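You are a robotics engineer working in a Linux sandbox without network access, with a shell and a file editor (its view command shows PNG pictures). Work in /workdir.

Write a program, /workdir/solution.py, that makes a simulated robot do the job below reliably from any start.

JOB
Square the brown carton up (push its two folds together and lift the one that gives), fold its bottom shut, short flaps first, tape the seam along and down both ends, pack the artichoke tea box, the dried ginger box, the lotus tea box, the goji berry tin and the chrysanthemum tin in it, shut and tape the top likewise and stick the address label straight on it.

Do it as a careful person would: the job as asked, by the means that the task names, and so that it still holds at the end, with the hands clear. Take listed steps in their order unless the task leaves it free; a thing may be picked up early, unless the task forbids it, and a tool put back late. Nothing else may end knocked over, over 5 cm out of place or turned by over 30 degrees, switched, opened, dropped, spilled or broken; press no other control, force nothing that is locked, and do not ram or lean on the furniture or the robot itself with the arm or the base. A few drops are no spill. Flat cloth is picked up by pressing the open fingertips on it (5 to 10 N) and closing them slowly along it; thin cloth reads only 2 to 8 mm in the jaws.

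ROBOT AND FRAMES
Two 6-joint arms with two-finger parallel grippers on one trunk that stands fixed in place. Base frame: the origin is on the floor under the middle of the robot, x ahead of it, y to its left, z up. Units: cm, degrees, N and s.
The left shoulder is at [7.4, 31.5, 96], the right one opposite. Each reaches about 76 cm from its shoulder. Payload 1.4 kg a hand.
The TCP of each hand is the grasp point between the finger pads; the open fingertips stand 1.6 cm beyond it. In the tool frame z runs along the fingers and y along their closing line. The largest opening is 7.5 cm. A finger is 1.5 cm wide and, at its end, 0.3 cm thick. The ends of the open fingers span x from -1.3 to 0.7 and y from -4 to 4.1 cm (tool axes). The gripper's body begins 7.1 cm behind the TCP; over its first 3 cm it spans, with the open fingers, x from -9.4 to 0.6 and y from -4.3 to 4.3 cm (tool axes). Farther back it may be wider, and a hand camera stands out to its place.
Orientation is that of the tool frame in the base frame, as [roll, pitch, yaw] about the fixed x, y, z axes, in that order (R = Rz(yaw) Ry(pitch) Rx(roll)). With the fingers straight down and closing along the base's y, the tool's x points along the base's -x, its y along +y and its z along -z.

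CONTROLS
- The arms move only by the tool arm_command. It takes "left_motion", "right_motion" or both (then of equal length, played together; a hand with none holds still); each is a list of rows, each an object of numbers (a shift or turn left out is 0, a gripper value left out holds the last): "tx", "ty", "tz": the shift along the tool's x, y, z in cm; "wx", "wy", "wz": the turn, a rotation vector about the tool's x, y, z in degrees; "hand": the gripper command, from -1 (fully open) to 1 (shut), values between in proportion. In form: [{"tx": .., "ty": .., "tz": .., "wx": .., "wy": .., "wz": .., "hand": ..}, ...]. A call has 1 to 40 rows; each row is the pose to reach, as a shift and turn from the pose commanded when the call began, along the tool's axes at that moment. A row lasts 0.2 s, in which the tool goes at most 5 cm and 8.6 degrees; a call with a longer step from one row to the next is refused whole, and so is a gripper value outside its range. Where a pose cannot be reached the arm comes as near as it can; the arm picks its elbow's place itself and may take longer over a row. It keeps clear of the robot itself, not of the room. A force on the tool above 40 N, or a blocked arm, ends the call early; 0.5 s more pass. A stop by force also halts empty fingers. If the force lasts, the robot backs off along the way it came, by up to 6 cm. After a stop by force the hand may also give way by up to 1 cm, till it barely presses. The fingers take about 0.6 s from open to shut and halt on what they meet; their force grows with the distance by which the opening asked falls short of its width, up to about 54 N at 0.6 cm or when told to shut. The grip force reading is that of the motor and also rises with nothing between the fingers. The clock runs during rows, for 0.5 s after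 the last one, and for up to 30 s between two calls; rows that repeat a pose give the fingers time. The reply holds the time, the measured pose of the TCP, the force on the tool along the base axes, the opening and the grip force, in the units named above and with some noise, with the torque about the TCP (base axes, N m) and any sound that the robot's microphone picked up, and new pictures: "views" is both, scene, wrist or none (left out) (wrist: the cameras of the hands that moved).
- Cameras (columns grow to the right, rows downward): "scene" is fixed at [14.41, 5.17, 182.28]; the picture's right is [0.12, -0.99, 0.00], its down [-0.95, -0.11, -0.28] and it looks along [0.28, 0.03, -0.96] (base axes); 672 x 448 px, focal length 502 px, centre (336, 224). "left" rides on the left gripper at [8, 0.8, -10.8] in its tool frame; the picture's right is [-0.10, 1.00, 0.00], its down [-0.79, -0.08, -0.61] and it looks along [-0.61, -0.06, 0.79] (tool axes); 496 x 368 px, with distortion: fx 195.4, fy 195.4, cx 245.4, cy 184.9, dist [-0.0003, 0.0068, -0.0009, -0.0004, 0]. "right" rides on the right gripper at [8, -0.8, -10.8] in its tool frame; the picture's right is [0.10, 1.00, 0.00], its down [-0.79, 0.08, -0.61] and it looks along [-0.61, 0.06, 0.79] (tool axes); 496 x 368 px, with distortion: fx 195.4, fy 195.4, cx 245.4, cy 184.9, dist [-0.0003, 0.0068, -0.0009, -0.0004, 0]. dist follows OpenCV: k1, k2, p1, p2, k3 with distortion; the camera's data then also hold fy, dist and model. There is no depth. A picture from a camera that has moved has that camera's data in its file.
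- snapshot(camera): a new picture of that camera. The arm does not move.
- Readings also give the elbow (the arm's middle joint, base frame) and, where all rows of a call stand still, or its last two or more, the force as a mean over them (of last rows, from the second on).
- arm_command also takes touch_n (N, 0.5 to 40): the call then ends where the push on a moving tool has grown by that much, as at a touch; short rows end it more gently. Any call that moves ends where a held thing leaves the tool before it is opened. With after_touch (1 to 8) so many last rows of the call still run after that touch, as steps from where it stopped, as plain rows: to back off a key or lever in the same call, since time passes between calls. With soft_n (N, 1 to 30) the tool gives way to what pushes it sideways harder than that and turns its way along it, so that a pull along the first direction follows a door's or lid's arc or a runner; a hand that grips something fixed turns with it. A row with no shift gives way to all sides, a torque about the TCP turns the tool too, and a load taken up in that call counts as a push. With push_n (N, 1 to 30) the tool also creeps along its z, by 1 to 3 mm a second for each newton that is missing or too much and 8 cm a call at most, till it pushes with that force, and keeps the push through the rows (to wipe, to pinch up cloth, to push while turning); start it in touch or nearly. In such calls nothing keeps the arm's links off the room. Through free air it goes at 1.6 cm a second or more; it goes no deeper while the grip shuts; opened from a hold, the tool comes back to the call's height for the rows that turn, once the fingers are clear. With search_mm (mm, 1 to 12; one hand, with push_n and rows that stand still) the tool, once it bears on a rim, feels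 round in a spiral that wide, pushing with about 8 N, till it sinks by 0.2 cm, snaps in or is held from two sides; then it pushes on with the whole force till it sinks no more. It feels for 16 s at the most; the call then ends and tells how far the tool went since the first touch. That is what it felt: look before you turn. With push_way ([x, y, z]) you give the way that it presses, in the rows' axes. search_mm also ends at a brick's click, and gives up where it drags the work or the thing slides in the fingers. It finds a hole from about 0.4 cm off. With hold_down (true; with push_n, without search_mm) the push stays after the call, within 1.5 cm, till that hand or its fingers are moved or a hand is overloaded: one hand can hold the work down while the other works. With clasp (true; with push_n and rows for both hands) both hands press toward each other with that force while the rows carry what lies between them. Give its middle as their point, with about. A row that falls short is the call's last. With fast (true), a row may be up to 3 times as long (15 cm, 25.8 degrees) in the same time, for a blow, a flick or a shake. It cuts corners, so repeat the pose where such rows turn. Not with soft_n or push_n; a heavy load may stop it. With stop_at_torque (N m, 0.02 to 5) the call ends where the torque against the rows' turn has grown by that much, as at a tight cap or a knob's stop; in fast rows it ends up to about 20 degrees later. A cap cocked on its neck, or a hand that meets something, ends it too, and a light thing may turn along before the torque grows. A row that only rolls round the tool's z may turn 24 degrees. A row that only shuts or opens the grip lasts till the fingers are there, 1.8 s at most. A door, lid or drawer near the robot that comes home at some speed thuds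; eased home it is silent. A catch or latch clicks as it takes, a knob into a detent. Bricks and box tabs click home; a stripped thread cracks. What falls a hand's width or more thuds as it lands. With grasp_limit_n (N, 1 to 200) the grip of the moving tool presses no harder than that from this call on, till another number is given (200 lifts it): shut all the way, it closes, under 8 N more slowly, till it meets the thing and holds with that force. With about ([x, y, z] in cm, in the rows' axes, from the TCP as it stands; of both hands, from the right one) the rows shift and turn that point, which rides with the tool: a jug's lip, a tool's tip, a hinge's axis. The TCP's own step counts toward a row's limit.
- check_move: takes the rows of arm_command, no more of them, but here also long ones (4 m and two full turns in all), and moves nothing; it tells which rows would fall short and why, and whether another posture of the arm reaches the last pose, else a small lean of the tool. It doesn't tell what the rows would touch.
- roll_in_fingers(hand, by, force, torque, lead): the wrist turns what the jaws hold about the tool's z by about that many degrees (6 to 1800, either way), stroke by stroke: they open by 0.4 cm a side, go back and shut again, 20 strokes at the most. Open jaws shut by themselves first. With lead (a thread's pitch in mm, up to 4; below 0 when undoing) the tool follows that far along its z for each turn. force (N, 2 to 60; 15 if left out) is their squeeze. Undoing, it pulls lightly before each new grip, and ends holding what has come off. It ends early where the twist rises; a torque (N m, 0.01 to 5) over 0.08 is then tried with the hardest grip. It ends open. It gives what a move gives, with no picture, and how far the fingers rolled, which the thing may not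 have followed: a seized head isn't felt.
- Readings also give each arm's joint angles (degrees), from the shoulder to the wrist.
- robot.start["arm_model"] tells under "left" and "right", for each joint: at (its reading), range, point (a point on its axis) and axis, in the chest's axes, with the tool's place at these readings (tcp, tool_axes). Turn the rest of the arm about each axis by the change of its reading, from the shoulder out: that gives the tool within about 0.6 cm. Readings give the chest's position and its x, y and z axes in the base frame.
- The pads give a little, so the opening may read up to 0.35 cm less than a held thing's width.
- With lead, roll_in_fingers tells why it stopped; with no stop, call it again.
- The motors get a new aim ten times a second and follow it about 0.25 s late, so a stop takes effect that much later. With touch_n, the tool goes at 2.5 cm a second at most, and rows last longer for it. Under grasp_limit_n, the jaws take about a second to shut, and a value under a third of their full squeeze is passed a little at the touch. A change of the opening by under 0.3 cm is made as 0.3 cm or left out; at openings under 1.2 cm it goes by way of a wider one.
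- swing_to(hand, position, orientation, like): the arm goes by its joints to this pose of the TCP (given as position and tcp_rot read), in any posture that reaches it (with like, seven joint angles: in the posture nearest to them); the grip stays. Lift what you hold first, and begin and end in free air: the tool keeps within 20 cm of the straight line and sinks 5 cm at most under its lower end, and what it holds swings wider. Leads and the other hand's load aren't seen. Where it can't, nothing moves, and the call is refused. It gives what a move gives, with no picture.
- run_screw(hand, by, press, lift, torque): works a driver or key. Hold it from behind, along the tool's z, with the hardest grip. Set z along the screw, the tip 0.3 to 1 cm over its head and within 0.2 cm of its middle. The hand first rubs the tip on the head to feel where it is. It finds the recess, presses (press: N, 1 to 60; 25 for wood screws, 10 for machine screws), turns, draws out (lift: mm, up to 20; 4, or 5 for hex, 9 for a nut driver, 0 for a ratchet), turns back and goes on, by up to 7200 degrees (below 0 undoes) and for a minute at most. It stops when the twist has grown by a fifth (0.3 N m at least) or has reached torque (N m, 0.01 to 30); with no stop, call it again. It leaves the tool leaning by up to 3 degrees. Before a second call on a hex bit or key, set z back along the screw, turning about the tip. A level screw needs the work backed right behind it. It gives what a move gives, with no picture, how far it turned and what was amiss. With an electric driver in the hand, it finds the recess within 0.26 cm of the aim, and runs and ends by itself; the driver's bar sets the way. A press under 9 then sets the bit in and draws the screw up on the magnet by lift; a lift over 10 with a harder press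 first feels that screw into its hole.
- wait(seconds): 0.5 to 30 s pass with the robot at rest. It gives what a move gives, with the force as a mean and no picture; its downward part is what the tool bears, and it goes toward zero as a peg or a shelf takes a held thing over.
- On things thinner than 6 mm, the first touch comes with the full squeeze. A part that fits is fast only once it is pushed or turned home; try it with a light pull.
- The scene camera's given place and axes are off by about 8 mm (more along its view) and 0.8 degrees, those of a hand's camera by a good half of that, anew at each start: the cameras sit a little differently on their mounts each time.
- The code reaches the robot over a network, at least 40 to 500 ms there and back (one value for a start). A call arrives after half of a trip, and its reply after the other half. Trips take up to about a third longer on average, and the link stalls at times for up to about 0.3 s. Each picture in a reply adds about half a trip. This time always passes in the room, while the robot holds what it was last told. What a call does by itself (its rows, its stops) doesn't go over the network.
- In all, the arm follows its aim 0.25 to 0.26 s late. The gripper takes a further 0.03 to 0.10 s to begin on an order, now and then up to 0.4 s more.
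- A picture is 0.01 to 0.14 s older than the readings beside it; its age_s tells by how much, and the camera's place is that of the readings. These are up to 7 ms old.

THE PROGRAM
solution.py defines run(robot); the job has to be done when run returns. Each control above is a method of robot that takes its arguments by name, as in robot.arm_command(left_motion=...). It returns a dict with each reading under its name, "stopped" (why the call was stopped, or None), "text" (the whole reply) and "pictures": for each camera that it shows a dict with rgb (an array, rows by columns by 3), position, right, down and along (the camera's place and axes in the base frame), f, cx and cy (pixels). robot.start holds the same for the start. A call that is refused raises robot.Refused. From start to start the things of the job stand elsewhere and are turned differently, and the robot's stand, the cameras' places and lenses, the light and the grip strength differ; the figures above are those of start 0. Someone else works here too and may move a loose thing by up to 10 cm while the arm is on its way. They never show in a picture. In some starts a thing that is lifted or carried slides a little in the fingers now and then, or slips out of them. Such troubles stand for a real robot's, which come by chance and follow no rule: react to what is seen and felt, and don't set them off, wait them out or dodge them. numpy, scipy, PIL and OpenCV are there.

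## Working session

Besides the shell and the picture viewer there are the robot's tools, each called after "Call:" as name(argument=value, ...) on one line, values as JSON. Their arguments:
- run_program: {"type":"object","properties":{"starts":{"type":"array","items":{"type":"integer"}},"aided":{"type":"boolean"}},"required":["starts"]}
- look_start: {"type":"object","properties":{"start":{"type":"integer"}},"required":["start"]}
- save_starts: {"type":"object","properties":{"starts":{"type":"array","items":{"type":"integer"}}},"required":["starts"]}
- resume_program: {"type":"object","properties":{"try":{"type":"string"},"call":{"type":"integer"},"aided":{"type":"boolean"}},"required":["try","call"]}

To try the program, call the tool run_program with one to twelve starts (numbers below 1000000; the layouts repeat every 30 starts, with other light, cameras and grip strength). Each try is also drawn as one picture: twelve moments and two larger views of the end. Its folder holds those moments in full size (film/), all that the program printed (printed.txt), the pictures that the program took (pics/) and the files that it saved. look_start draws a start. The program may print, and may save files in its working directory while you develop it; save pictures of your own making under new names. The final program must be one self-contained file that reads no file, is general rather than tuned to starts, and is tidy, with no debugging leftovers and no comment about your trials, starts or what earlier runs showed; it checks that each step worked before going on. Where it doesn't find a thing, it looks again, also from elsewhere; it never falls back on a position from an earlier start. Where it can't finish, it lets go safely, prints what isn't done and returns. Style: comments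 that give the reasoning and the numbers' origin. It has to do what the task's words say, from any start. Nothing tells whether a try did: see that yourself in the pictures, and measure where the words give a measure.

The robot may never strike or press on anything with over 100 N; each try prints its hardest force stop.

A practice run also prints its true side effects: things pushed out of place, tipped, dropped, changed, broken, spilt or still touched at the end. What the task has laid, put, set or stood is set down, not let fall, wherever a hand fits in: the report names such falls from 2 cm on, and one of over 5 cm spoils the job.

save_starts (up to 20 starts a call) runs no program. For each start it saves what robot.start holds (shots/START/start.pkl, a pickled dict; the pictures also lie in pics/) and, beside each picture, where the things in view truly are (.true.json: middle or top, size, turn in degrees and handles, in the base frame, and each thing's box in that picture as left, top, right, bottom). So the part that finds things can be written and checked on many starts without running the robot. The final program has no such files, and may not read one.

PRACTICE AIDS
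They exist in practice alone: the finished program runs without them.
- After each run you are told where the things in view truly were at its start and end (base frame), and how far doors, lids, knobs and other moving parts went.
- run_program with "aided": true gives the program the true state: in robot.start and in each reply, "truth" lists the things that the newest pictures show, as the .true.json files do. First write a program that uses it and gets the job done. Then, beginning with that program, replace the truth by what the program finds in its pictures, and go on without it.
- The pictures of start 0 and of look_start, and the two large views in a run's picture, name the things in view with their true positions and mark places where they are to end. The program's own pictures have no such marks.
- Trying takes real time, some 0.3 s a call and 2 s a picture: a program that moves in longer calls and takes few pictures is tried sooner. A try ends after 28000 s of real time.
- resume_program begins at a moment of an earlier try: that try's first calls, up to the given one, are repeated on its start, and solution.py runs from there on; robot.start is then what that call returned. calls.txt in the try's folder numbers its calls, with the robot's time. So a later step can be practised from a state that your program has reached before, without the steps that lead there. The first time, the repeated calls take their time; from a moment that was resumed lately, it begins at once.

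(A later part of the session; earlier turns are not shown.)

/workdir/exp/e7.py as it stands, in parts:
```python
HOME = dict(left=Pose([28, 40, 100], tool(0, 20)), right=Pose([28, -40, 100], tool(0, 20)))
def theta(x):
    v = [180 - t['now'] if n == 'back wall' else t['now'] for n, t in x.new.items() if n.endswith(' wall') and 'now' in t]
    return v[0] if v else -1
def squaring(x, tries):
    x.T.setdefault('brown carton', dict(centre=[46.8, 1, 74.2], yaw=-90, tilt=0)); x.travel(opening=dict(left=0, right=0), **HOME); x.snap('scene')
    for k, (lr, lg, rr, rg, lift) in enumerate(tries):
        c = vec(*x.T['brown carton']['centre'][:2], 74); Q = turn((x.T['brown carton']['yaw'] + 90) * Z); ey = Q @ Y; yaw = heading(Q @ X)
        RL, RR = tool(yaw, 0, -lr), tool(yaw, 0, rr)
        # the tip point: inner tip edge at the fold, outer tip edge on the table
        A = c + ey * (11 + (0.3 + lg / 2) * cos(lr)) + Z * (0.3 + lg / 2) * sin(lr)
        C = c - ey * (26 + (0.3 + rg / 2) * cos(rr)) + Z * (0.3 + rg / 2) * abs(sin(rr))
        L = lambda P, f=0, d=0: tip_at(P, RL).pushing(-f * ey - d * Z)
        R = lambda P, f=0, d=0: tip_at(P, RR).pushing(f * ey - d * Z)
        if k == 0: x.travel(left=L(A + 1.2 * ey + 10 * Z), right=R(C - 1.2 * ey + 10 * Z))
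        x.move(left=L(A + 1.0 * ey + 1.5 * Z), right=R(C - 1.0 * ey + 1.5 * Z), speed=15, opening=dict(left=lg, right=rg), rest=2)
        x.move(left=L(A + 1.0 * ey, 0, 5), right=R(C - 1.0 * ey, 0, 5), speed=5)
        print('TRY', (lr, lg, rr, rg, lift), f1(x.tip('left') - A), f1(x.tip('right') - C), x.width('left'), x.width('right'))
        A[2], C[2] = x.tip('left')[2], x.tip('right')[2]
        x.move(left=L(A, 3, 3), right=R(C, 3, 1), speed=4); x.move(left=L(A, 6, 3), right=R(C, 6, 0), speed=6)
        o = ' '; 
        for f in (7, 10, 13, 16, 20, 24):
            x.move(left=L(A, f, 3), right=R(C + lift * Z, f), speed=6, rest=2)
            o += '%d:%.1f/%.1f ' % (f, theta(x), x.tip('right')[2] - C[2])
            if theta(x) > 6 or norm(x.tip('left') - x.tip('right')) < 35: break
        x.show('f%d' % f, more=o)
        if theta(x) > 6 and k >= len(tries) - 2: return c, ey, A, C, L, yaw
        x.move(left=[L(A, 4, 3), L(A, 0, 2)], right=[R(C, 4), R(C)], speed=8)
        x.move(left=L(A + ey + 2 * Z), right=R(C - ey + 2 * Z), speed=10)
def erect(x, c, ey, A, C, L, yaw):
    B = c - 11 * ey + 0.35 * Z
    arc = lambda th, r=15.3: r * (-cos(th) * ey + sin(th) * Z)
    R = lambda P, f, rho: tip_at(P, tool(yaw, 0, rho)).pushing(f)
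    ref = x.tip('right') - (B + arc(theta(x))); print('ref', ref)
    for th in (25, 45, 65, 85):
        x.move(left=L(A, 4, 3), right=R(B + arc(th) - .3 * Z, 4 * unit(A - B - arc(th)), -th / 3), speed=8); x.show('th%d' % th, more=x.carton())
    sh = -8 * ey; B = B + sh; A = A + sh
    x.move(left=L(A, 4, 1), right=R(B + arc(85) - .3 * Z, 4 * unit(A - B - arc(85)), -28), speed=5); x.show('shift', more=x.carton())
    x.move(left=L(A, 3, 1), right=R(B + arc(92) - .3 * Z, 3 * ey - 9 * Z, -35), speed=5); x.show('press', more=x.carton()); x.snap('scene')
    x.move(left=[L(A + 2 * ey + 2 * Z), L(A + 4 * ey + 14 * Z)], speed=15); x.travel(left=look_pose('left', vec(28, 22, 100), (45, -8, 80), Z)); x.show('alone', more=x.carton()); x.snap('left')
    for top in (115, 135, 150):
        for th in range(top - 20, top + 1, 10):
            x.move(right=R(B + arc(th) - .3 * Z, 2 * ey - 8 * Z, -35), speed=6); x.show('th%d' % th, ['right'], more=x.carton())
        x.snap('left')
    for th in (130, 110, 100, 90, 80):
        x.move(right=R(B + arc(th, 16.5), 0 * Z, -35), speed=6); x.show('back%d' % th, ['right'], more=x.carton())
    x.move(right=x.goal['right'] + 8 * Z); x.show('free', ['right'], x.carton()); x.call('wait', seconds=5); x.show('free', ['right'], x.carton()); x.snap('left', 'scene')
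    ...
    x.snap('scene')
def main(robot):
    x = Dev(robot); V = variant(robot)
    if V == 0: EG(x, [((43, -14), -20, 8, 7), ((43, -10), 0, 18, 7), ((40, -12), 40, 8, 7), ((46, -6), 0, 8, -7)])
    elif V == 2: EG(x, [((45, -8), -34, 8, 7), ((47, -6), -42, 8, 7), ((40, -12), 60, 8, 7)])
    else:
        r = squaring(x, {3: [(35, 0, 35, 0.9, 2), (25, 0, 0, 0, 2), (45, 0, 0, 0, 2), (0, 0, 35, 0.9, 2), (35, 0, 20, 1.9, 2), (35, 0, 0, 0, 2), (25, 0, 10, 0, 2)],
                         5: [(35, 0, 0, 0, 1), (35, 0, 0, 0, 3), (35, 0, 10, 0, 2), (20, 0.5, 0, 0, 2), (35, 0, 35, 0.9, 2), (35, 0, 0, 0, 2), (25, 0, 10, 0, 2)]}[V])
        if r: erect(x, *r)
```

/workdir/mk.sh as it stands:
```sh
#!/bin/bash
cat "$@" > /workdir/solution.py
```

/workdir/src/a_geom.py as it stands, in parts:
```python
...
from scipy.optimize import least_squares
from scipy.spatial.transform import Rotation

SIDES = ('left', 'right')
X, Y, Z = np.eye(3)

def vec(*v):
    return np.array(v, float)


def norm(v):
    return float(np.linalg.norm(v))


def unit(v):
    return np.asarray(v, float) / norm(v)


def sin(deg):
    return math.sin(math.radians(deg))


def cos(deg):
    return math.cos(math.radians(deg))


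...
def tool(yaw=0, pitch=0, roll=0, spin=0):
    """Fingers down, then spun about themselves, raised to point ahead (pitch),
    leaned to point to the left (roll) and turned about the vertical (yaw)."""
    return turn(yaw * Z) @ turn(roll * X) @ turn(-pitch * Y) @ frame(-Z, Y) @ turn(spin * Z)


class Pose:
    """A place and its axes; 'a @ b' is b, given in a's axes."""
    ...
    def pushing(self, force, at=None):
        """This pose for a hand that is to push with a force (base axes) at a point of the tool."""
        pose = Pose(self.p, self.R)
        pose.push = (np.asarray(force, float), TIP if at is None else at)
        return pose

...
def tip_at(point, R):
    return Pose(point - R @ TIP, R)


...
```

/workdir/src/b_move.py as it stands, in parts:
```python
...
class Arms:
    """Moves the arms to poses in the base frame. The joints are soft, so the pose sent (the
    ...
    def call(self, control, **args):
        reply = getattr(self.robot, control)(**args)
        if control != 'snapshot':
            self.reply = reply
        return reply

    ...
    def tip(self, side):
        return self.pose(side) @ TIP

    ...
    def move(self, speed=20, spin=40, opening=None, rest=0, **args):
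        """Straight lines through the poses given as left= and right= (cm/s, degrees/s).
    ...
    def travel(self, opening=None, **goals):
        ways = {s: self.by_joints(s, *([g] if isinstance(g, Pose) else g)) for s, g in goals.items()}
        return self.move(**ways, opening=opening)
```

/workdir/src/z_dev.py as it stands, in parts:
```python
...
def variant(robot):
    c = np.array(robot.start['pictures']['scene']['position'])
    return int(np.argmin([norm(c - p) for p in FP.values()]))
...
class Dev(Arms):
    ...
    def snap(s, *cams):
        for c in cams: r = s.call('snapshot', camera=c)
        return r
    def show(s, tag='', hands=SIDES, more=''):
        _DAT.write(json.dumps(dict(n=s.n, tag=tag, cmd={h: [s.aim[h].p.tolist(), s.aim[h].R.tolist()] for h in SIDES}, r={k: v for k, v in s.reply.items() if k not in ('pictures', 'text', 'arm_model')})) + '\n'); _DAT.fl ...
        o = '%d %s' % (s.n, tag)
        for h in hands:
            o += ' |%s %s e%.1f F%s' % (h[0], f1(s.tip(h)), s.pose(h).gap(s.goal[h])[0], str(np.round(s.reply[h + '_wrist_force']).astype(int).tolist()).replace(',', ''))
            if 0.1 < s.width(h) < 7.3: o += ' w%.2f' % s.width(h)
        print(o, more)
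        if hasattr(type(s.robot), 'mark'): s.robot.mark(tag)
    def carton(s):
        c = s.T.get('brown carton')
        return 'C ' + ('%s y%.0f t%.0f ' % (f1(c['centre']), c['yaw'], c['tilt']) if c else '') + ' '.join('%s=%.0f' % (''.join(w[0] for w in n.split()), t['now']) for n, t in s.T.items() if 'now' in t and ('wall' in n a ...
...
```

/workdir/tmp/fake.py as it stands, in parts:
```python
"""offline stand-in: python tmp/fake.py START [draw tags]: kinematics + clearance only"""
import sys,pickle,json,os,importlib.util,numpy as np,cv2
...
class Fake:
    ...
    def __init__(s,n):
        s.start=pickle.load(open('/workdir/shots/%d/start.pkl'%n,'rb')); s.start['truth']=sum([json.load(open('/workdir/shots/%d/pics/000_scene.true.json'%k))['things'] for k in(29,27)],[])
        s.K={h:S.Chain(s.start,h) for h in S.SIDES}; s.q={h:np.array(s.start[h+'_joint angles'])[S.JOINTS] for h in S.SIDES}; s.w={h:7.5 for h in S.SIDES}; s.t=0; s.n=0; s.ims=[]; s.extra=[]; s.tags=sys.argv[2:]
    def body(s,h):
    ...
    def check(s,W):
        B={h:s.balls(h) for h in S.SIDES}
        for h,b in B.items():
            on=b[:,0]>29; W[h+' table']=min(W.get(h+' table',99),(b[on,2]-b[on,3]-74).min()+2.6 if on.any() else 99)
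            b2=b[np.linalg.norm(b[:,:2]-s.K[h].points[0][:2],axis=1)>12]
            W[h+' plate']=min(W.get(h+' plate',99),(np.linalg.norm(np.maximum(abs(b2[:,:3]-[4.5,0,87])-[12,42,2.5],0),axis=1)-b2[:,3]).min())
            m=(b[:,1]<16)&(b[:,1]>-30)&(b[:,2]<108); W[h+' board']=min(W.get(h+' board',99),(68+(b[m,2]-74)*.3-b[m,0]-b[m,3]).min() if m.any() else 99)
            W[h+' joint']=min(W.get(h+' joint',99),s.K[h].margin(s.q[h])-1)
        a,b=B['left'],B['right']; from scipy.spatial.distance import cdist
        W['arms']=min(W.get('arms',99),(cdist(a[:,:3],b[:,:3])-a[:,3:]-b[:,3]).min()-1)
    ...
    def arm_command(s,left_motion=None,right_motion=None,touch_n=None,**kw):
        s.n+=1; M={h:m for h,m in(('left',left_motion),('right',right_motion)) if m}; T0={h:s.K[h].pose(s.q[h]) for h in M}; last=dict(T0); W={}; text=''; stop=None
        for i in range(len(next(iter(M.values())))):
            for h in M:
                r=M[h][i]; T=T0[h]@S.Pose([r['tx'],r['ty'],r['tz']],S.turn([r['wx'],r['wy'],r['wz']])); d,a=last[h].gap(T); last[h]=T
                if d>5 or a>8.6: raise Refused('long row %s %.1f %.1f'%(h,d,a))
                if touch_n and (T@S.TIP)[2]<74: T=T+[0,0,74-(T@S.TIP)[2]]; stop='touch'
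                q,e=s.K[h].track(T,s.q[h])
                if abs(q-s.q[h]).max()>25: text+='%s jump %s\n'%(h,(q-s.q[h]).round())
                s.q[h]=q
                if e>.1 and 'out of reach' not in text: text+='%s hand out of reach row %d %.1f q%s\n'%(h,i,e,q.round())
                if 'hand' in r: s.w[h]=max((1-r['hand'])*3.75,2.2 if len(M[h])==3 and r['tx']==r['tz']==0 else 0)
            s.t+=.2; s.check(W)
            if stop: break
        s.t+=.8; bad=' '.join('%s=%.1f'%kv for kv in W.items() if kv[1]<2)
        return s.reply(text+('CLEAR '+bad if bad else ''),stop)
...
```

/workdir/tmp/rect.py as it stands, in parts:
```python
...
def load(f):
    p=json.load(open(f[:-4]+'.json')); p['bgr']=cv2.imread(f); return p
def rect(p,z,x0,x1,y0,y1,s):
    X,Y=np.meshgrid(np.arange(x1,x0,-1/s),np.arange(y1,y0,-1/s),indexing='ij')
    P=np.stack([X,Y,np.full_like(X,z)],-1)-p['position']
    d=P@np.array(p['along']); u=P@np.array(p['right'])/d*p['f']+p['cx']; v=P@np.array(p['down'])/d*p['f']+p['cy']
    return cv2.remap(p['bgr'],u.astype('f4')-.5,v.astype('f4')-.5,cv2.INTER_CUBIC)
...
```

Call:
run_program(starts=[29,89,119,179], aided=true)

```text
start 29: the program ran to its end; ended at 67 s after 32 calls; force stops 0; side effects: hp gun is still touched; picture: runs/011_start29/film.png
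truly, at the start (base frame, cm): brown carton middle [46.8, 1.0, 74.2], turned -90.0 degrees; artichoke tea box middle [65.0, 31.5, 76.8], turned -90.0 degrees; brown carton inside top [42.3, 1.0, 81.8], turned -90.0 degrees; dried ginger box middle [57.6, 31.5, 76.8], turned -90.0 degrees; lotus tea box middle [50.2, 31.5, 76.8], turned -90.0 degrees; goji berry tin middle [62.8, 20.7, 76.8], turned -90.0 degrees; chrysanthemum tin middle [52.8, 20.7, 76.8], turned -90.0 degrees; address label middle [57.7, -31.5, 81.5], turned -90.0 degrees; brown carton right bottom flap middle [38.3, -17.5, 74.4], turned to -0.0 degrees (shut 90.0, open 0.0); brown carton back bottom flap middle [37.9, -14.0, 75.1], turned to 0.0 degrees (shut 90.0, open 0.0); label feeder middle [60.3, -31.5, 77.7], turned -90.0 degrees; red tape gun middle [39.3, 29.0, 76.9], turned -90.0 degrees; brown carton back wall middle [46.8, -14.0, 75.1], turned to 178.0 degrees (shut 90.0, open 0.0); water cooler cool paddle middle [64.3, 59.5, 80.1], turned to -0.0 degrees (shut 0.0, open 22.0); water cooler cold paddle middle [64.3, 70.5, 80.1], turned to -0.0 degrees (shut 0.0, open 22.0); brown carton back top flap middle [55.7, -14.0, 75.1], turned to 0.0 degrees (shut 90.0, open 0.0)
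truly, at the end (base frame, cm): brown carton middle [46.8, 1.0, 74.2], turned -90.0 degrees; artichoke tea box middle [65.0, 31.5, 76.8], turned -90.0 degrees; brown carton inside top [42.4, 1.0, 81.8], turned -90.0 degrees; dried ginger box middle [57.6, 31.5, 76.8], turned -90.0 degrees; lotus tea box middle [50.2, 31.5, 76.8], turned -90.0 degrees; goji berry tin middle [62.8, 20.7, 76.8], turned -90.0 degrees; chrysanthemum tin middle [52.8, 20.7, 76.8], turned -90.0 degrees; address label middle [57.7, -31.5, 81.5], turned -90.0 degrees; red tape gun middle [40.0, -15.4, 90.6], turned 145.0 degrees; brown carton right bottom flap middle [38.3, -17.5, 74.4], turned to 0.0 degrees (shut 90.0, open 0.0); brown carton back bottom flap middle [37.9, -14.0, 75.1], turned to 0.4 degrees (shut 90.0, open 0.0); brown carton back wall middle [46.8, -14.0, 75.1], turned to 178.0 degrees (shut 90.0, open 0.0); brown carton right wall middle [46.8, -17.5, 74.4], turned to 2.0 degrees (shut 90.0, open 0.0); brown carton back top flap middle [55.7, -14.0, 75.1], turned to 0.0 degrees (shut 90.0, open 0.0); brown carton right top flap middle [55.3, -17.5, 74.4], turned to 0.0 degrees (shut 90.0, open 0.0); brown carton front bottom flap middle [37.9, 1.0, 74.2], turned to 0.0 degrees (shut 90.0, open 0.0)
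truly, parts that move: brown carton right bottom flap turns from 90 (shut) to 0 (open) degrees: -0 at the start, -0.1 to -0 on the way, 0 at the end; brown carton back bottom flap turns from 90 (shut) to 0 (open) degrees: 0 at the start, 0 to 0.5 on the way, 0.4 at the end; brown carton back wall turns from 90 (shut) to 0 (open) degrees: 178 at the start, 178 to 178 on the way, 178 at the end; water cooler cool paddle turns from 0 (shut) to 22 (open) degrees: -0 at the start, -0 to -0 on the way, -0 at the end; water cooler cold paddle turns from 0 (shut) to 22 (open) degrees: -0 at the start, -0 to -0 on the way, -0 at the end; brown carton back top flap turns from 90 (shut) to 0 (open) degrees: 0 at the start, 0 to 0 on the way, 0 at the end; brown carton left bottom flap turns from 90 (shut) to 0 (open) degrees: 0 at the start, 0 to 0 on the way, 0 at the end; brown carton left wall turns from 90 (shut) to 0 (open) degrees: 2 at the start, 2 to 2 on the way, 2 at the end

start 89: the program ran to its end; ended at 59 s after 26 calls; force stops 0; side effects: hp gun is still touched; picture: runs/011_start89/film.png
truly, at the start (base frame, cm): brown carton middle [46.8, 1.0, 74.2], turned -90.0 degrees; artichoke tea box middle [65.0, 31.5, 76.8], turned -90.0 degrees; brown carton inside top [42.3, 1.0, 81.8], turned -90.0 degrees; dried ginger box middle [57.6, 31.5, 76.8], turned -90.0 degrees; lotus tea box middle [50.2, 31.5, 76.8], turned -90.0 degrees; goji berry tin middle [62.8, 20.7, 76.8], turned -90.0 degrees; chrysanthemum tin middle [52.8, 20.7, 76.8], turned -90.0 degrees; address label middle [57.7, -31.5, 81.5], turned -90.0 degrees; brown carton front bottom flap middle [37.9, 1.0, 74.2], turned to 0.0 degrees (shut 90.0, open 0.0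); brown carton left bottom flap middle [38.3, 4.5, 74.8], turned to 0.0 degrees (shut 90.0, open 0.0); brown carton back bottom flap middle [37.9, -14.0, 75.1], turned to 0.0 degrees (shut 90.0, open 0.0); brown carton left wall middle [46.8, 4.5, 74.8], turned to 2.0 degrees (shut 90.0, open 0.0); brown carton back wall middle [46.8, -14.0, 75.1], turned to 178.0 degrees (shut 90.0, open 0.0); red tape gun middle [39.3, 29.0, 76.9], turned -90.0 degrees; brown carton left top flap middle [55.3, 4.5, 74.8], turned to 0.0 degrees (shut 90.0, open 0.0); brown carton front top flap middle [55.7, 1.0, 74.2], turned to 0.0 degrees (shut 90.0, open 0.0)
truly, at the end (base frame, cm): brown carton middle [46.8, 1.0, 74.2], turned -90.0 degrees; artichoke tea box middle [65.0, 31.5, 76.8], turned -90.0 degrees; brown carton inside top [42.3, 1.0, 81.8], turned -90.0 degrees; dried ginger box middle [57.6, 31.5, 76.8], turned -90.0 degrees; lotus tea box middle [50.2, 31.5, 76.8], turned -90.0 degrees; goji berry tin middle [62.8, 20.7, 76.8], turned -90.0 degrees; chrysanthemum tin middle [52.8, 20.7, 76.8], turned -90.0 degrees; address label middle [57.7, -31.5, 81.5], turned -90.0 degrees; red tape gun middle [48.8, 2.6, 92.3], turned -121.0 degrees; brown carton left top flap middle [55.3, 4.5, 74.8], turned to 0.1 degrees (shut 90.0, open 0.0); brown carton left wall middle [46.8, 4.5, 74.8], turned to 2.0 degrees (shut 90.0, open 0.0); brown carton right bottom flap middle [38.3, -17.5, 74.4], turned to 0.0 degrees (shut 90.0, open 0.0); brown carton front top flap middle [55.7, 1.0, 74.2], turned to 0.0 degrees (shut 90.0, open 0.0); brown carton back bottom flap middle [37.9, -14.0, 75.1], turned to 0.4 degrees (shut 90.0, open 0.0); brown carton right wall middle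 [46.8, -17.5, 74.4], turned to 2.0 degrees (shut 90.0, open 0.0); brown carton left bottom flap middle [38.3, 4.5, 74.8], turned to 0.0 degrees (shut 90.0, open 0.0)
truly, parts that move: brown carton front bottom flap turns from 90 (shut) to 0 (open) degrees: 0 at the start, 0 to 0 on the way, 0 at the end; brown carton left bottom flap turns from 90 (shut) to 0 (open) degrees: 0 at the start, 0 to 0 on the way, 0 at the end; brown carton back bottom flap turns from 90 (shut) to 0 (open) degrees: 0 at the start, 0 to 0.4 on the way, 0.4 at the end; brown carton left wall turns from 90 (shut) to 0 (open) degrees: 2 at the start, 2 to 2 on the way, 2 at the end; brown carton back wall turns from 90 (shut) to 0 (open) degrees: 178 at the start, 178 to 178 on the way, 178 at the end; brown carton left top flap turns from 90 (shut) to 0 (open) degrees: 0 at the start, 0 to 0.1 on the way, 0.1 at the end; brown carton front top flap turns from 90 (shut) to 0 (open) degrees: 0 at the start, 0 to 0 on the way, 0 at the end; water cooler cool paddle turns from 0 (shut) to 22 (open) degrees: -0 at the start, -0 to -0 on the way, -0 at the end

start 119: the program ran to its end; ended at 75 s after 52 calls; force stops 0; side effects: none; picture: runs/011_start119/film.png
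truly, at the start (base frame, cm): artichoke tea box middle [65.0, 31.5, 76.8], turned -90.0 degrees; brown carton inside top [42.3, 1.0, 81.8], turned -90.0 degrees; dried ginger box middle [57.6, 31.5, 76.8], turned -90.0 degrees; lotus tea box middle [50.2, 31.5, 76.8], turned -90.0 degrees; goji berry tin middle [62.8, 20.7, 76.8], turned -90.0 degrees; chrysanthemum tin middle [52.8, 20.7, 76.8], turned -90.0 degrees; address label middle [57.7, -31.5, 81.5], turned -90.0 degrees; red tape gun middle [39.3, 29.0, 76.9], turned -90.0 degrees; brown carton left bottom flap middle [38.3, 4.5, 74.8], turned to 0.0 degrees (shut 90.0, open 0.0); brown carton right bottom flap middle [38.3, -17.5, 74.4], turned to -0.0 degrees (shut 90.0, open 0.0); brown carton front bottom flap middle [37.9, 1.0, 74.2], turned to 0.0 degrees (shut 90.0, open 0.0); brown carton left wall middle [46.8, 4.5, 74.8], turned to 2.0 degrees (shut 90.0, open 0.0); brown carton back bottom flap middle [37.9, -14.0, 75.1], turned to 0.0 degrees (shut 90.0, open 0.0); herb order board middle [57.8, 26.5, 74.4], turned -90.0 degrees; label feeder middle [60.3, -31.5, 77.7], turned -90.0 degrees; brown carton back wall middle [46.8, -14.0, 75.1], turned to 178.0 degrees (shut 90.0, open 0.0)
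truly, at the end (base frame, cm): artichoke tea box middle [65.0, 31.5, 76.8], turned -90.0 degrees; brown carton inside top [42.1, 0.0, 81.8], turned -89.0 degrees; dried ginger box middle [57.6, 31.5, 76.8], turned -90.0 degrees; lotus tea box middle [50.2, 31.5, 76.8], turned -90.0 degrees; goji berry tin middle [62.8, 20.7, 76.8], turned -90.0 degrees; chrysanthemum tin middle [54.2, 21.9, 76.8], turned -87.0 degrees; address label middle [57.7, -31.5, 81.5], turned -90.0 degrees; brown carton right wall middle [46.9, -18.5, 74.4], turned to 2.0 degrees (shut 90.0, open 0.0); brown carton left wall middle [46.5, 3.5, 74.8], turned to 2.0 degrees (shut 90.0, open 0.0); brown carton back wall middle [46.8, -15.0, 75.1], turned to 178.0 degrees (shut 90.0, open 0.0); brown carton right bottom flap middle [38.4, -18.6, 74.4], turned to -0.0 degrees (shut 90.0, open 0.0); brown carton left top flap middle [55.0, 3.7, 74.8], turned to 0.0 degrees (shut 90.0, open 0.0); brown carton left bottom flap middle [38.0, 3.4, 74.8], turned to 0.0 degrees (shut 90.0, open 0.0); red tape gun middle [39.3, 29.0, 76.9], turned -90.0 degrees; brown carton back bottom flap middle [37.9, -15.1, 75.1], turned to 0.0 degrees (shut 90.0, open 0.0); label feeder middle [60.3, -31.5, 77.7], turned -90.0 degrees
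truly, parts that move: brown carton left bottom flap turns from 90 (shut) to 0 (open) degrees: 0 at the start, 0 to 0 on the way, 0 at the end; brown carton right bottom flap turns from 90 (shut) to 0 (open) degrees: -0 at the start, -0 to -0 on the way, -0 at the end; brown carton front bottom flap turns from 90 (shut) to 0 (open) degrees: 0 at the start, 0 to 0 on the way, 0 at the end; brown carton left wall turns from 90 (shut) to 0 (open) degrees: 2 at the start, 2 to 2 on the way, 2 at the end; brown carton back bottom flap turns from 90 (shut) to 0 (open) degrees: 0 at the start, 0 to 0 on the way, 0 at the end; brown carton back wall turns from 90 (shut) to 0 (open) degrees: 178 at the start, 178 to 178 on the way, 178 at the end; brown carton left top flap turns from 90 (shut) to 0 (open) degrees: 0 at the start, 0 to 0 on the way, 0 at the end; brown carton back top flap turns from 90 (shut) to 0 (open) degrees: 0 at the start, 0 to 0 on the way, 0 at the end

start 179: the program ran to its end; ended at 102 s after 67 calls; force stops 0; side effects: none; picture: runs/011_start179/film.png
truly, at the start (base frame, cm): brown carton middle [46.8, 1.0, 74.2], turned -90.0 degrees; artichoke tea box middle [65.0, 31.5, 76.8], turned -90.0 degrees; brown carton inside top [42.3, 1.0, 81.8], turned -90.0 degrees; dried ginger box middle [57.6, 31.5, 76.8], turned -90.0 degrees; lotus tea box middle [50.2, 31.5, 76.8], turned -90.0 degrees; goji berry tin middle [62.8, 20.7, 76.8], turned -90.0 degrees; chrysanthemum tin middle [52.8, 20.7, 76.8], turned -90.0 degrees; address label middle [57.7, -31.5, 81.5], turned -90.0 degrees; brown carton right bottom flap middle [38.3, -17.5, 74.4], turned to -0.0 degrees (shut 90.0, open 0.0); red tape gun middle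 [39.3, 29.0, 76.9], turned -90.0 degrees; brown carton back bottom flap middle [37.9, -14.0, 75.1], turned to 0.0 degrees (shut 90.0, open 0.0); label feeder middle [60.3, -31.5, 77.7], turned -90.0 degrees; brown carton back wall middle [46.8, -14.0, 75.1], turned to 178.0 degrees (shut 90.0, open 0.0)
truly, at the end (base frame, cm): brown carton middle [46.4, 8.3, 74.2], turned -86.0 degrees; artichoke tea box middle [65.4, 34.8, 76.8], turned -90.0 degrees; brown carton inside top [41.9, 8.0, 81.8], turned -86.0 degrees; dried ginger box middle [58.0, 34.8, 76.8], turned -89.0 degrees; lotus tea box middle [50.6, 34.7, 76.8], turned -89.0 degrees; goji berry tin middle [63.3, 24.0, 76.8], turned -89.0 degrees; chrysanthemum tin middle [55.3, 23.0, 76.8], turned -79.0 degrees; address label middle [57.7, -31.5, 81.5], turned -90.0 degrees; brown carton left wall middle [46.1, 11.8, 74.8], turned to 2.0 degrees (shut 90.0, open 0.0); brown carton right wall middle [47.6, -10.1, 74.4], turned to 2.0 degrees (shut 90.0, open 0.0); red tape gun middle [39.3, 30.4, 76.9], turned -105.0 degrees; brown carton right bottom flap middle [39.1, -10.7, 74.4], turned to -0.0 degrees (shut 90.0, open 0.0); brown carton left bottom flap middle [37.7, 11.3, 74.8], turned to 0.3 degrees (shut 90.0, open 0.0); brown carton left top flap middle [54.6, 12.4, 74.8], turned to 0.4 degrees (shut 90.0, open 0.0); brown carton back wall middle [47.4, -6.6, 75.1], turned to 178.0 degrees (shut 90.0, open 0.0); brown carton back bottom flap middle [38.5, -7.2, 75.1], turned to 0.1 degrees (shut 90.0, open 0.0)
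truly, parts that move: brown carton right bottom flap turns from 90 (shut) to 0 (open) degrees: -0 at the start, -0 to -0 on the way, -0 at the end; brown carton back bottom flap turns from 90 (shut) to 0 (open) degrees: 0 at the start, 0 to 0.1 on the way, 0.1 at the end; brown carton back wall turns from 90 (shut) to 0 (open) degrees: 178 at the start, 178 to 178 on the way, 178 at the end; brown carton left bottom flap turns from 90 (shut) to 0 (open) degrees: 0 at the start, 0 to 0.4 on the way, 0.3 at the end; brown carton left wall turns from 90 (shut) to 0 (open) degrees: 2 at the start, 2 to 2 on the way, 2 at the end; brown carton left top flap turns from 90 (shut) to 0 (open) degrees: 0 at the start, 0 to 0.4 on the way, 0.4 at the end; brown carton back top flap turns from 90 (shut) to 0 (open) degrees: 0 at the start, 0 to 0.1 on the way, 0.1 at the end; brown carton front top flap turns from 90 (shut) to 0 (open) degrees: 0 at the start, 0 to 0 on the way, -0 at the end
```

```bash
cd /workdir; for s in 119 179; do cut -c1-190 runs/011_start$s/log.txt; done; grep -v '>>' runs/011_start29/log.txt | cut -c1-120 | grep -v over; python - <<'E'
import cv2,numpy as np,json,sys,glob
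sys.path.insert(0,'tmp'); from rect import *
rows=[]
for r in (29,89):
    fs=sorted(glob.glob('runs/011_start%d/pics/*scene.png'%r))[2:6]
    rows.append(np.hstack([rect(load(f),75,32,60,-24,12,10) for f in fs]))
cv2.imwrite('tmp/a.png',np.vstack(rows))
E
```

```text
TRY (35, 0, 35, 0.9, 2) (0.3 1.1 1.1) (-0.1 -1.3 3.7) 0.0 0.91
8 f7 |l (46.2 10.0 75.5) e2.3 F[-1 1 0] |r (46.2 -22.6 80.8) e3.0 F[0 0 -1] w0.99  7:2.0/2.7 
TRY (25, 0, 0, 0, 2) (0.2 1.4 0.3) (-0.2 -1.6 2.0) 0.0 0.0
15 f7 |l (46.5 10.7 74.3) e1.6 F[1 3 0] |r (46.7 -21.6 77.7) e3.6 F[0 1 -1]  7:2.0/1.7 
TRY (45, 0, 0, 0, 2) (0.3 0.7 1.8) (0.1 -0.8 0.8) 0.0 0.0
22 f7 |l (46.5 10.4 76.3) e1.8 F[2 -1 1] |r (46.6 -21.6 76.4) e3.5 F[-1 0 0]  7:2.0/1.7 
TRY (0, 0, 35, 0.9, 2) (-0.2 1.2 -0.0) (-0.1 2.1 4.0) 0.0 0.85
29 f7 |l (46.7 10.7 74.1) e1.5 F[-2 6 3] |r (46.1 -22.6 81.0) e3.0 F[0 1 -2] w0.99  7:2.0/2.6 
TRY (35, 0, 20, 1.9, 2) (0.4 1.0 0.6) (-0.2 -1.3 2.8) 0.0 1.83
36 f7 |l (46.3 10.0 75.1) e2.2 F[0 0 1] |r (46.3 -22.8 79.8) e3.3 F[2 0 0] w1.90  7:2.0/2.5 
TRY (35, 0, 0, 0, 2) (0.3 1.2 -0.1) (0.1 -1.3 2.2) 0.0 0.0
43 f7 |l (47.0 9.9 74.9) e2.4 F[1 1 2] |r (46.7 -21.5 77.8) e3.6 F[0 0 0]  7:2.0/1.6 
TRY (25, 0, 10, 0, 2) (-0.3 1.6 -0.2) (0.2 -0.9 2.5) 0.0 0.0
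50 f7 |l (46.6 10.7 74.2) e1.6 F[-1 4 2] |r (46.5 -21.7 78.6) e3.4 F[1 0 -1]  7:2.0/2.0 
TRY (35, 0, 0, 0, 1) (0.2 0.9 1.1) (0.3 -0.8 0.8) 0.0 0.0
8 f7 |l (46.3 9.9 75.5) e2.3 F[2 0 -1] |r (46.8 -21.6 75.6) e3.5 F[1 0 -1]  7:2.0/0.8 
TRY (35, 0, 0, 0, 3) (0.1 0.6 1.5) (-0.2 -1.0 -0.1) 0.0 0.0
15 f7 |l (45.6 12.8 75.8) e2.2 F[1 -1 0] |r (47.2 -19.9 76.8) e2.5 F[0 -3 -1]  7:2.0/2.9 
TRY (35, 0, 10, 0, 2) (-0.0 1.1 1.2) (-0.2 -1.1 -0.1) 0.0 0.0
22 f7 |l (45.0 14.9 75.7) e2.2 F[-1 1 1] |r (46.8 -18.2 75.9) e2.1 F[2 -2 -1]  7:2.0/1.9 
TRY (20, 0.5, 0, 0, 2) (-0.1 1.5 0.1) (-0.2 -1.0 -0.1) 0.59 0.0
34 f24 |l (45.6 17.5 74.7) e1.6 F[-1 20 3] w0.73 |r (47.6 -17.4 76.2) e1.2 F[1 -23 2]  7:2.0/1.4 10:2.0/1.7 13:2.0/1.9 16:2.0/2.1 20:2.0/2.1 24:2.0/2.3 
TRY (35, 0, 35, 0.9, 2) (-0.2 1.1 0.8) (0.2 -0.9 1.6) 0.0 0.94
41 f7 |l (45.6 16.9 75.6) e2.2 F[-1 1 2] |r (47.0 -15.6 78.8) e3.1 F[1 0 -1] w1.01  7:2.0/2.8 
TRY (35, 0, 0, 0, 2) (-0.0 1.5 0.1) (-0.1 -1.0 -0.0) 0.0 0.0
53 f24 |l (46.1 18.2 74.6) e1.0 F[1 22 2] |r (47.5 -17.3 76.0) e1.1 F[1 -23 0]  7:2.0/1.4 10:2.0/1.8 13:2.0/2.0 16:2.0/1.9 20:2.0/2.0 24:2.0/2.0 
TRY (25, 0, 10, 0, 2) (-0.2 1.5 -0.3) (-0.1 -1.2 -0.0) 0.0 0.0
65 f24 |l (45.7 18.5 74.1) e0.8 F[-1 21 2] |r (47.3 -16.8 76.2) e1.3 F[1 -22 0]  7:2.0/1.5 10:2.0/1.8 13:2.0/1.9 16:2.0/2.0 20:2.0/2.1 24:2.0/2.2 
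6 lift |l (37.4 33.4 88.2) e0.3 F[5 1 -4] w2.19 (39.7 29.2 90.5) y-88 t1 z(87.3 93.7) (37.6 38.5 90.6)
TRIAL [ 43.   -14.    76.45] -20 8 7
9 press |l (40.8 -23.3 94.1) e1.6 F[-1 4 5] w2.19 (39.1 -22.2 88.5) y56 t91 z(71.9 105.0) (38.4 -23.0 97.9)
10 draw |l (44.0 -18.3 94.4) e2.1 F[-1 0 3] w2.19 C (46.8 1.0 74.2) y-90 t0 bw=178 lw=2
11 up |l (44.2 -17.4 97.7) e0.3 F[0 -1 -6] w2.19 C (46.8 1.0 74.2) y-90 t0 bw=178 lw=2
TRIAL [ 43.   -10.    76.45] 0 18 7
15 press |l (43.8 -13.6 95.9) e0.0 F[0 0 0] w2.19 (41.1 -13.7 90.5) y67 t90 z(75.0 106.0) (41.9 -12.4 99.9)
16 draw |l (46.0 -8.9 96.1) e0.0 F[-2 4 0] w2.19 C (46.8 1.0 74.2) y-90 t0 bw=178 lw=2 rw=2
17 up |l (46.8 -8.0 95.6) e3.9 F[1 1 -6] w2.19 C (46.8 1.0 74.2) y-90 t0 bw=178 lw=2 rw=2
TRIAL [ 40.   -12.    76.45] 40 8 7
21 press |l (46.1 -4.5 92.5) e1.0 F[-1 1 10] w2.19 (42.1 -6.7 90.3) y-125 t87 z(74.6 106.0) (46.3 -0.4 96.0)
22 draw |l (49.3 1.3 92.2) e1.2 F[-2 -1 8] w2.19 C (46.8 1.0 74.2) y-90 t0 lw=2
23 up |l (49.5 1.7 93.0) e4.3 F[0 0 -5] w2.19 C (46.8 1.0 74.2) y-90 t0 lw=2
TRIAL [46.   -6.   76.45] 0 8 -7
27 press |l (46.6 -9.7 95.3) e0.7 F[-1 1 12] w2.19 (43.9 -9.8 90.6) y172 t89 z(75.2 106.1) (44.9 -8.4 100.0)
28 draw |l (43.4 -15.5 95.4) e0.9 F[1 1 12] w2.19 C (46.8 1.0 74.6) y-90 t2 bw=178 rw=2
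29 up |l (43.2 -15.7 95.6) e3.9 F[0 0 -2] w2.19 C (46.8 1.0 74.2) y-90 t0 bw=178 rw=2
```

View /workdir/tmp/a.png

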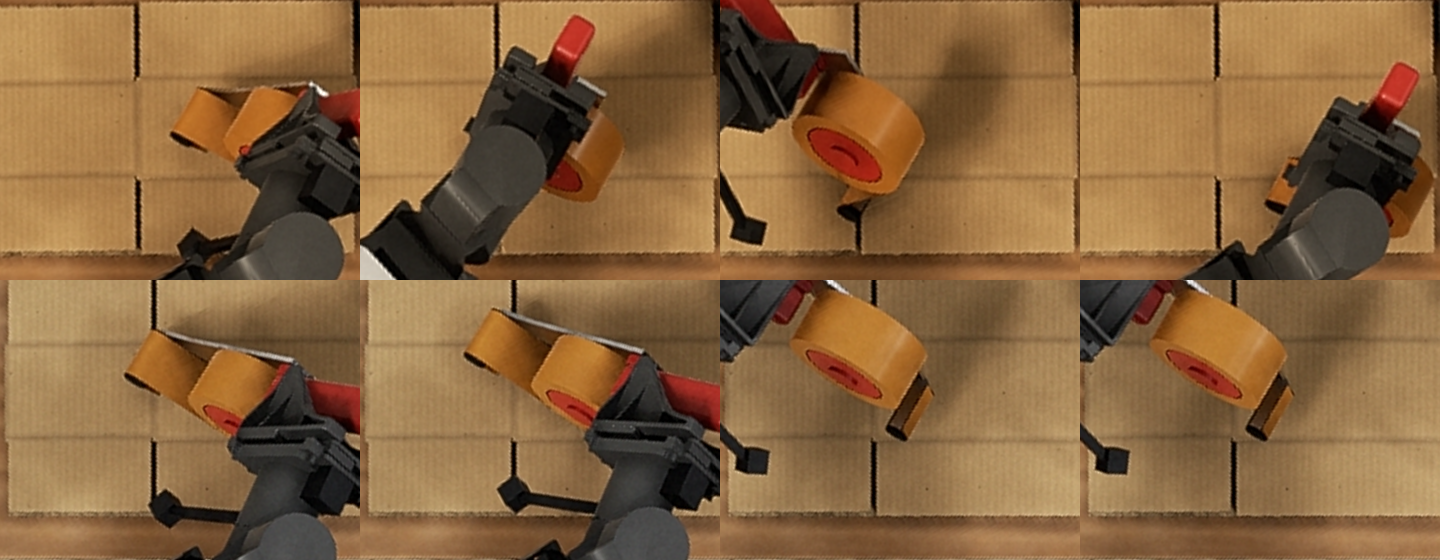

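```bash
cd /workdir
python - <<'E'
s=open('tmp/fake.py').read()
s=s.replace("from scipy.spatial.transform import Rotation\n","from scipy.spatial.transform import Rotation\nS.STIFFNESS=S.STIFFNESS*1e4\nOBST=dict(feeder=([60.3,-31.5,77.75],[6,6,3.75]),label=([57.7,-31.5,81.5],[5.7,3.8,.05]),goods=([57.8,26.7,76.4],[9.9,8.7,2.4]),roll=([40.4,25.3,76.9],[5.2,5.2,2.9]),nose=([35.3,17,76.9],[2.2,3.4,2.9]),handle=([37.5,38,76.9],[1.2,6.5,1.5]))\n",1)
s=s.replace("            W[h+' joint']=","            for nm,(c,e) in OBST.items():\n                if nm in('roll','nose','handle') and s.nogun: continue\n                d=abs(b[:,:3]-c)-e; W[h+' '+nm]=min(W.get(h+' '+nm,99),(np.linalg.norm(np.maximum(d,0),axis=1)+np.minimum(d.max(1),0)-b[:,3]).min()+1.3)\n            W[h+' joint']=")
s=s.replace("s.extra=[];","s.extra=[]; s.nogun=False;")
s=s.replace("bad=' '.join('%s=%.1f'%kv for kv in W.items() if kv[1]<2)","off=lambda k: 2.6 if 'table' in k else 1.3 if k.split()[-1] in OBST else 0; bad=' '.join('%s=%.1f'%(k,v-off(k)) for k,v in W.items() if v<2)")
open('tmp/fake.py','w').write(s)
s=open('exp/e7.py').read()
s=s.replace("c = vec(*x.T['brown carton']['centre'][:2], 74);","c = vec(*x.T['brown carton']['centre'][:2], 74) - 3.4 * X;")
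s=s.replace("RL, RR = tool(yaw, 0, -lr), tool(yaw, 0, rr)","RL, RR = tool(yaw + 12, 0, -lr), tool(yaw + 10, 0, rr)")
s=s.replace("for f in (7, 10, 13, 16, 20, 24)","for f in (7, 10, 13, 16, 20)").replace("if theta(x) > 6 and k >= len(tries) - 2:","if 0:")
i=s.index('def erect'); j=s.index('HAND =')
s=s[:i]+'''def pinned(x, a, s):
    x.T.setdefault('brown carton', dict(centre=[46.8, 1, 74.2], yaw=-90, tilt=0)); x.travel(opening=dict(left=0, right=0), **HOME); x.snap('scene')
    c = vec(46.8, 1, 74); RL = tool(0, 30, 0, s)
    P = vec(33, 12 - a, 74.15); L = lambda P, d=0: tip_at(P, RL).pushing(-d * Z)
    RR = lambda rho: tool(0, 20, rho); R = lambda P, f, rho: tip_at(P, RR(rho)).pushing(f)
    C = vec(44, -25.3, 74.4)
    x.travel(left=L(P + 8 * Z), right=R(C + [0, -1.2, 10], 0 * Z, 10))
    x.move(left=L(P + Z), right=R(C + [0, -1.2, 0], 0 * Z, 10), speed=12); x.move(left=L(P, 5), speed=5); x.show('table'); P[2] = x.tip('left')[2]
    x.move(left=L(P + .7 * Z), speed=3); x.show('hover', ['left']); x.snap('left')
    x.move(left=L(P + [2.3, 0, .7]), speed=3); x.show('in', ['left'], x.carton()); x.snap('left')
    P = P + [2.3, 0, .35]
    x.move(left=L(P, 14), speed=4); x.show('pin', ['left'], x.carton()); x.snap('left')
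    B = vec(44, -10, 74.35); arc = lambda th, r=15.3: r * vec(0, -cos(th), sin(th))
    x.move(right=R(C, 4 * Y, 10), speed=4); x.show('touch', more=x.carton())
    for th in (10, 25, 45, 65, 85):
        x.move(right=R(B + arc(th) - .5 * Z, 4 * unit(P * [0, 1, 1] - (B + arc(th)) * [0, 1, 1]), 10 - th / 3), speed=8); x.show('th%d' % th, more=x.carton())
    x.snap('scene', 'left')
    sh = -8 * Y; B = B + sh; P = P + sh
    x.move(left=L(P, 14), right=R(B + arc(85) - .5 * Z, vec(0, 3, -2), -20), speed=5); x.show('shift', more=x.carton())
    for th in (95, 105, 115, 125, 135, 145):
        x.move(right=R(B + arc(th) - .5 * Z, vec(0, 2, -3), -20), speed=6); x.show('th%d' % th, more=x.carton())
    x.snap('scene', 'left')
    for th in (130, 110, 100, 90, 80, 60):
        x.move(right=R(B + arc(th, 15.8) - .5 * Z, 0 * Z, -15), speed=6); x.show('back%d' % th, ['right'], more=x.carton())
    x.move(right=x.goal['right'] + [0, -4, 8], left=L(P + [-3, 0, 4])); x.show('free', ['right'], x.carton()); x.call('wait', seconds=5); x.show('free', ['right'], x.carton()); x.snap('left', 'scene')
'''+'''def main(robot):
    x = Dev(robot); V = variant(robot)
    if V == 0: pinned(x, 10, 90)
    elif V == 2: pinned(x, 6, -90)
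    else: squaring(x, [(30, 0, 30, 1.1, 2), (30, 0, 30, .7, 2), (30, 0, 30, 1.5, 2), (20, .5, 20, 1.9, 2), (20, 0, 20, 1.9, 2), (20, 1, 20, 1.9, 2)])
'''
open('exp/e8.py','w').write(s)
E
./mk.sh src/a_geom.py src/b_move.py src/z_dev.py exp/e8.py; python tmp/fake.py 29,89,119 2>&1 | tail -30
```

```text
== 29 t=48 calls 38
>> 17  CLEAR arms=1.3 <17 th85 |l (35>
== 89 t=50 calls 38
>> 3  left hand out of reach row 11 0.6 q[ 46.   7. 139.  13. 111. 118.] CLEAR left joint=-1.0 <5 table |l (32>
>> 10  left hand out of reach row 0 2.1 q[ 44.  28. 140. -10. 110. 118.] CLEAR left table=-0.7 left joint=-1.0 <10 pin |l (34.>
>> 20  left hand out of reach row 0 0.9 q[ 45.  29. 139.  -9. 111. 118.] CLEAR left table=-1.1 left joint=-1.0 <20 shift |l (3>
>> 25  CLEAR left table=-1.1 left joint=-1.0 arms=0.6 <25 th135 |l (3>
>> 35  left hand out of reach row 0 3.1 q[ 55.  32. 125.   4. 114. 118.] CLEAR left plate=1.9 left joint=-1.0 <35 free |r (43>
== 119 t=93 calls 69
>> 4  CLEAR right feeder=0.3 right label=0.2 <12 f20 |l (43.>
>> 5  CLEAR left goods=-0.0 left roll=-0.2 right feeder=0.1 right label=-0.1 <12 f20 |l (43.>
>> 16  CLEAR left goods=-0.0 left roll=-0.2 right feeder=0.1 right label=-0.1 <23 f20 |l (43.>
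>> 27  CLEAR left goods=0.1 left roll=-0.2 right feeder=0.2 right label=0.0 <34 f20 |l (43.>
>> 38  CLEAR left goods=0.6 right feeder=0.6 right label=0.2 <45 f20 |l (43.>
>> 46  CLEAR right feeder=0.6 right label=0.2 <56 f20 |l (43.>
>> 49  CLEAR right feeder=0.6 right label=0.2 <56 f20 |l (43.>
>> 57  CLEAR right feeder=0.7 right label=0.2 <67 f20 |l (43.>
>> 60  CLEAR right feeder=0.7 right label=0.2 <67 f20 |l (43.>
>> 68  CLEAR right feeder=0.7 right label=0.2 <>
```

```bash
cd /workdir; sed -i 's/pinned(x, 6, -90)/pinned(x, 6, 90)/; s/- 3.4 \* X;/- 3.9 * X;/' exp/e8.py; ./mk.sh src/a_geom.py src/b_move.py src/z_dev.py exp/e8.py; python tmp/fake.py 89 2>&1 | tail -30
```

```text
== 89 t=49 calls 38
>> 22  CLEAR arms=-0.1 <22 th105 |l (3>
```

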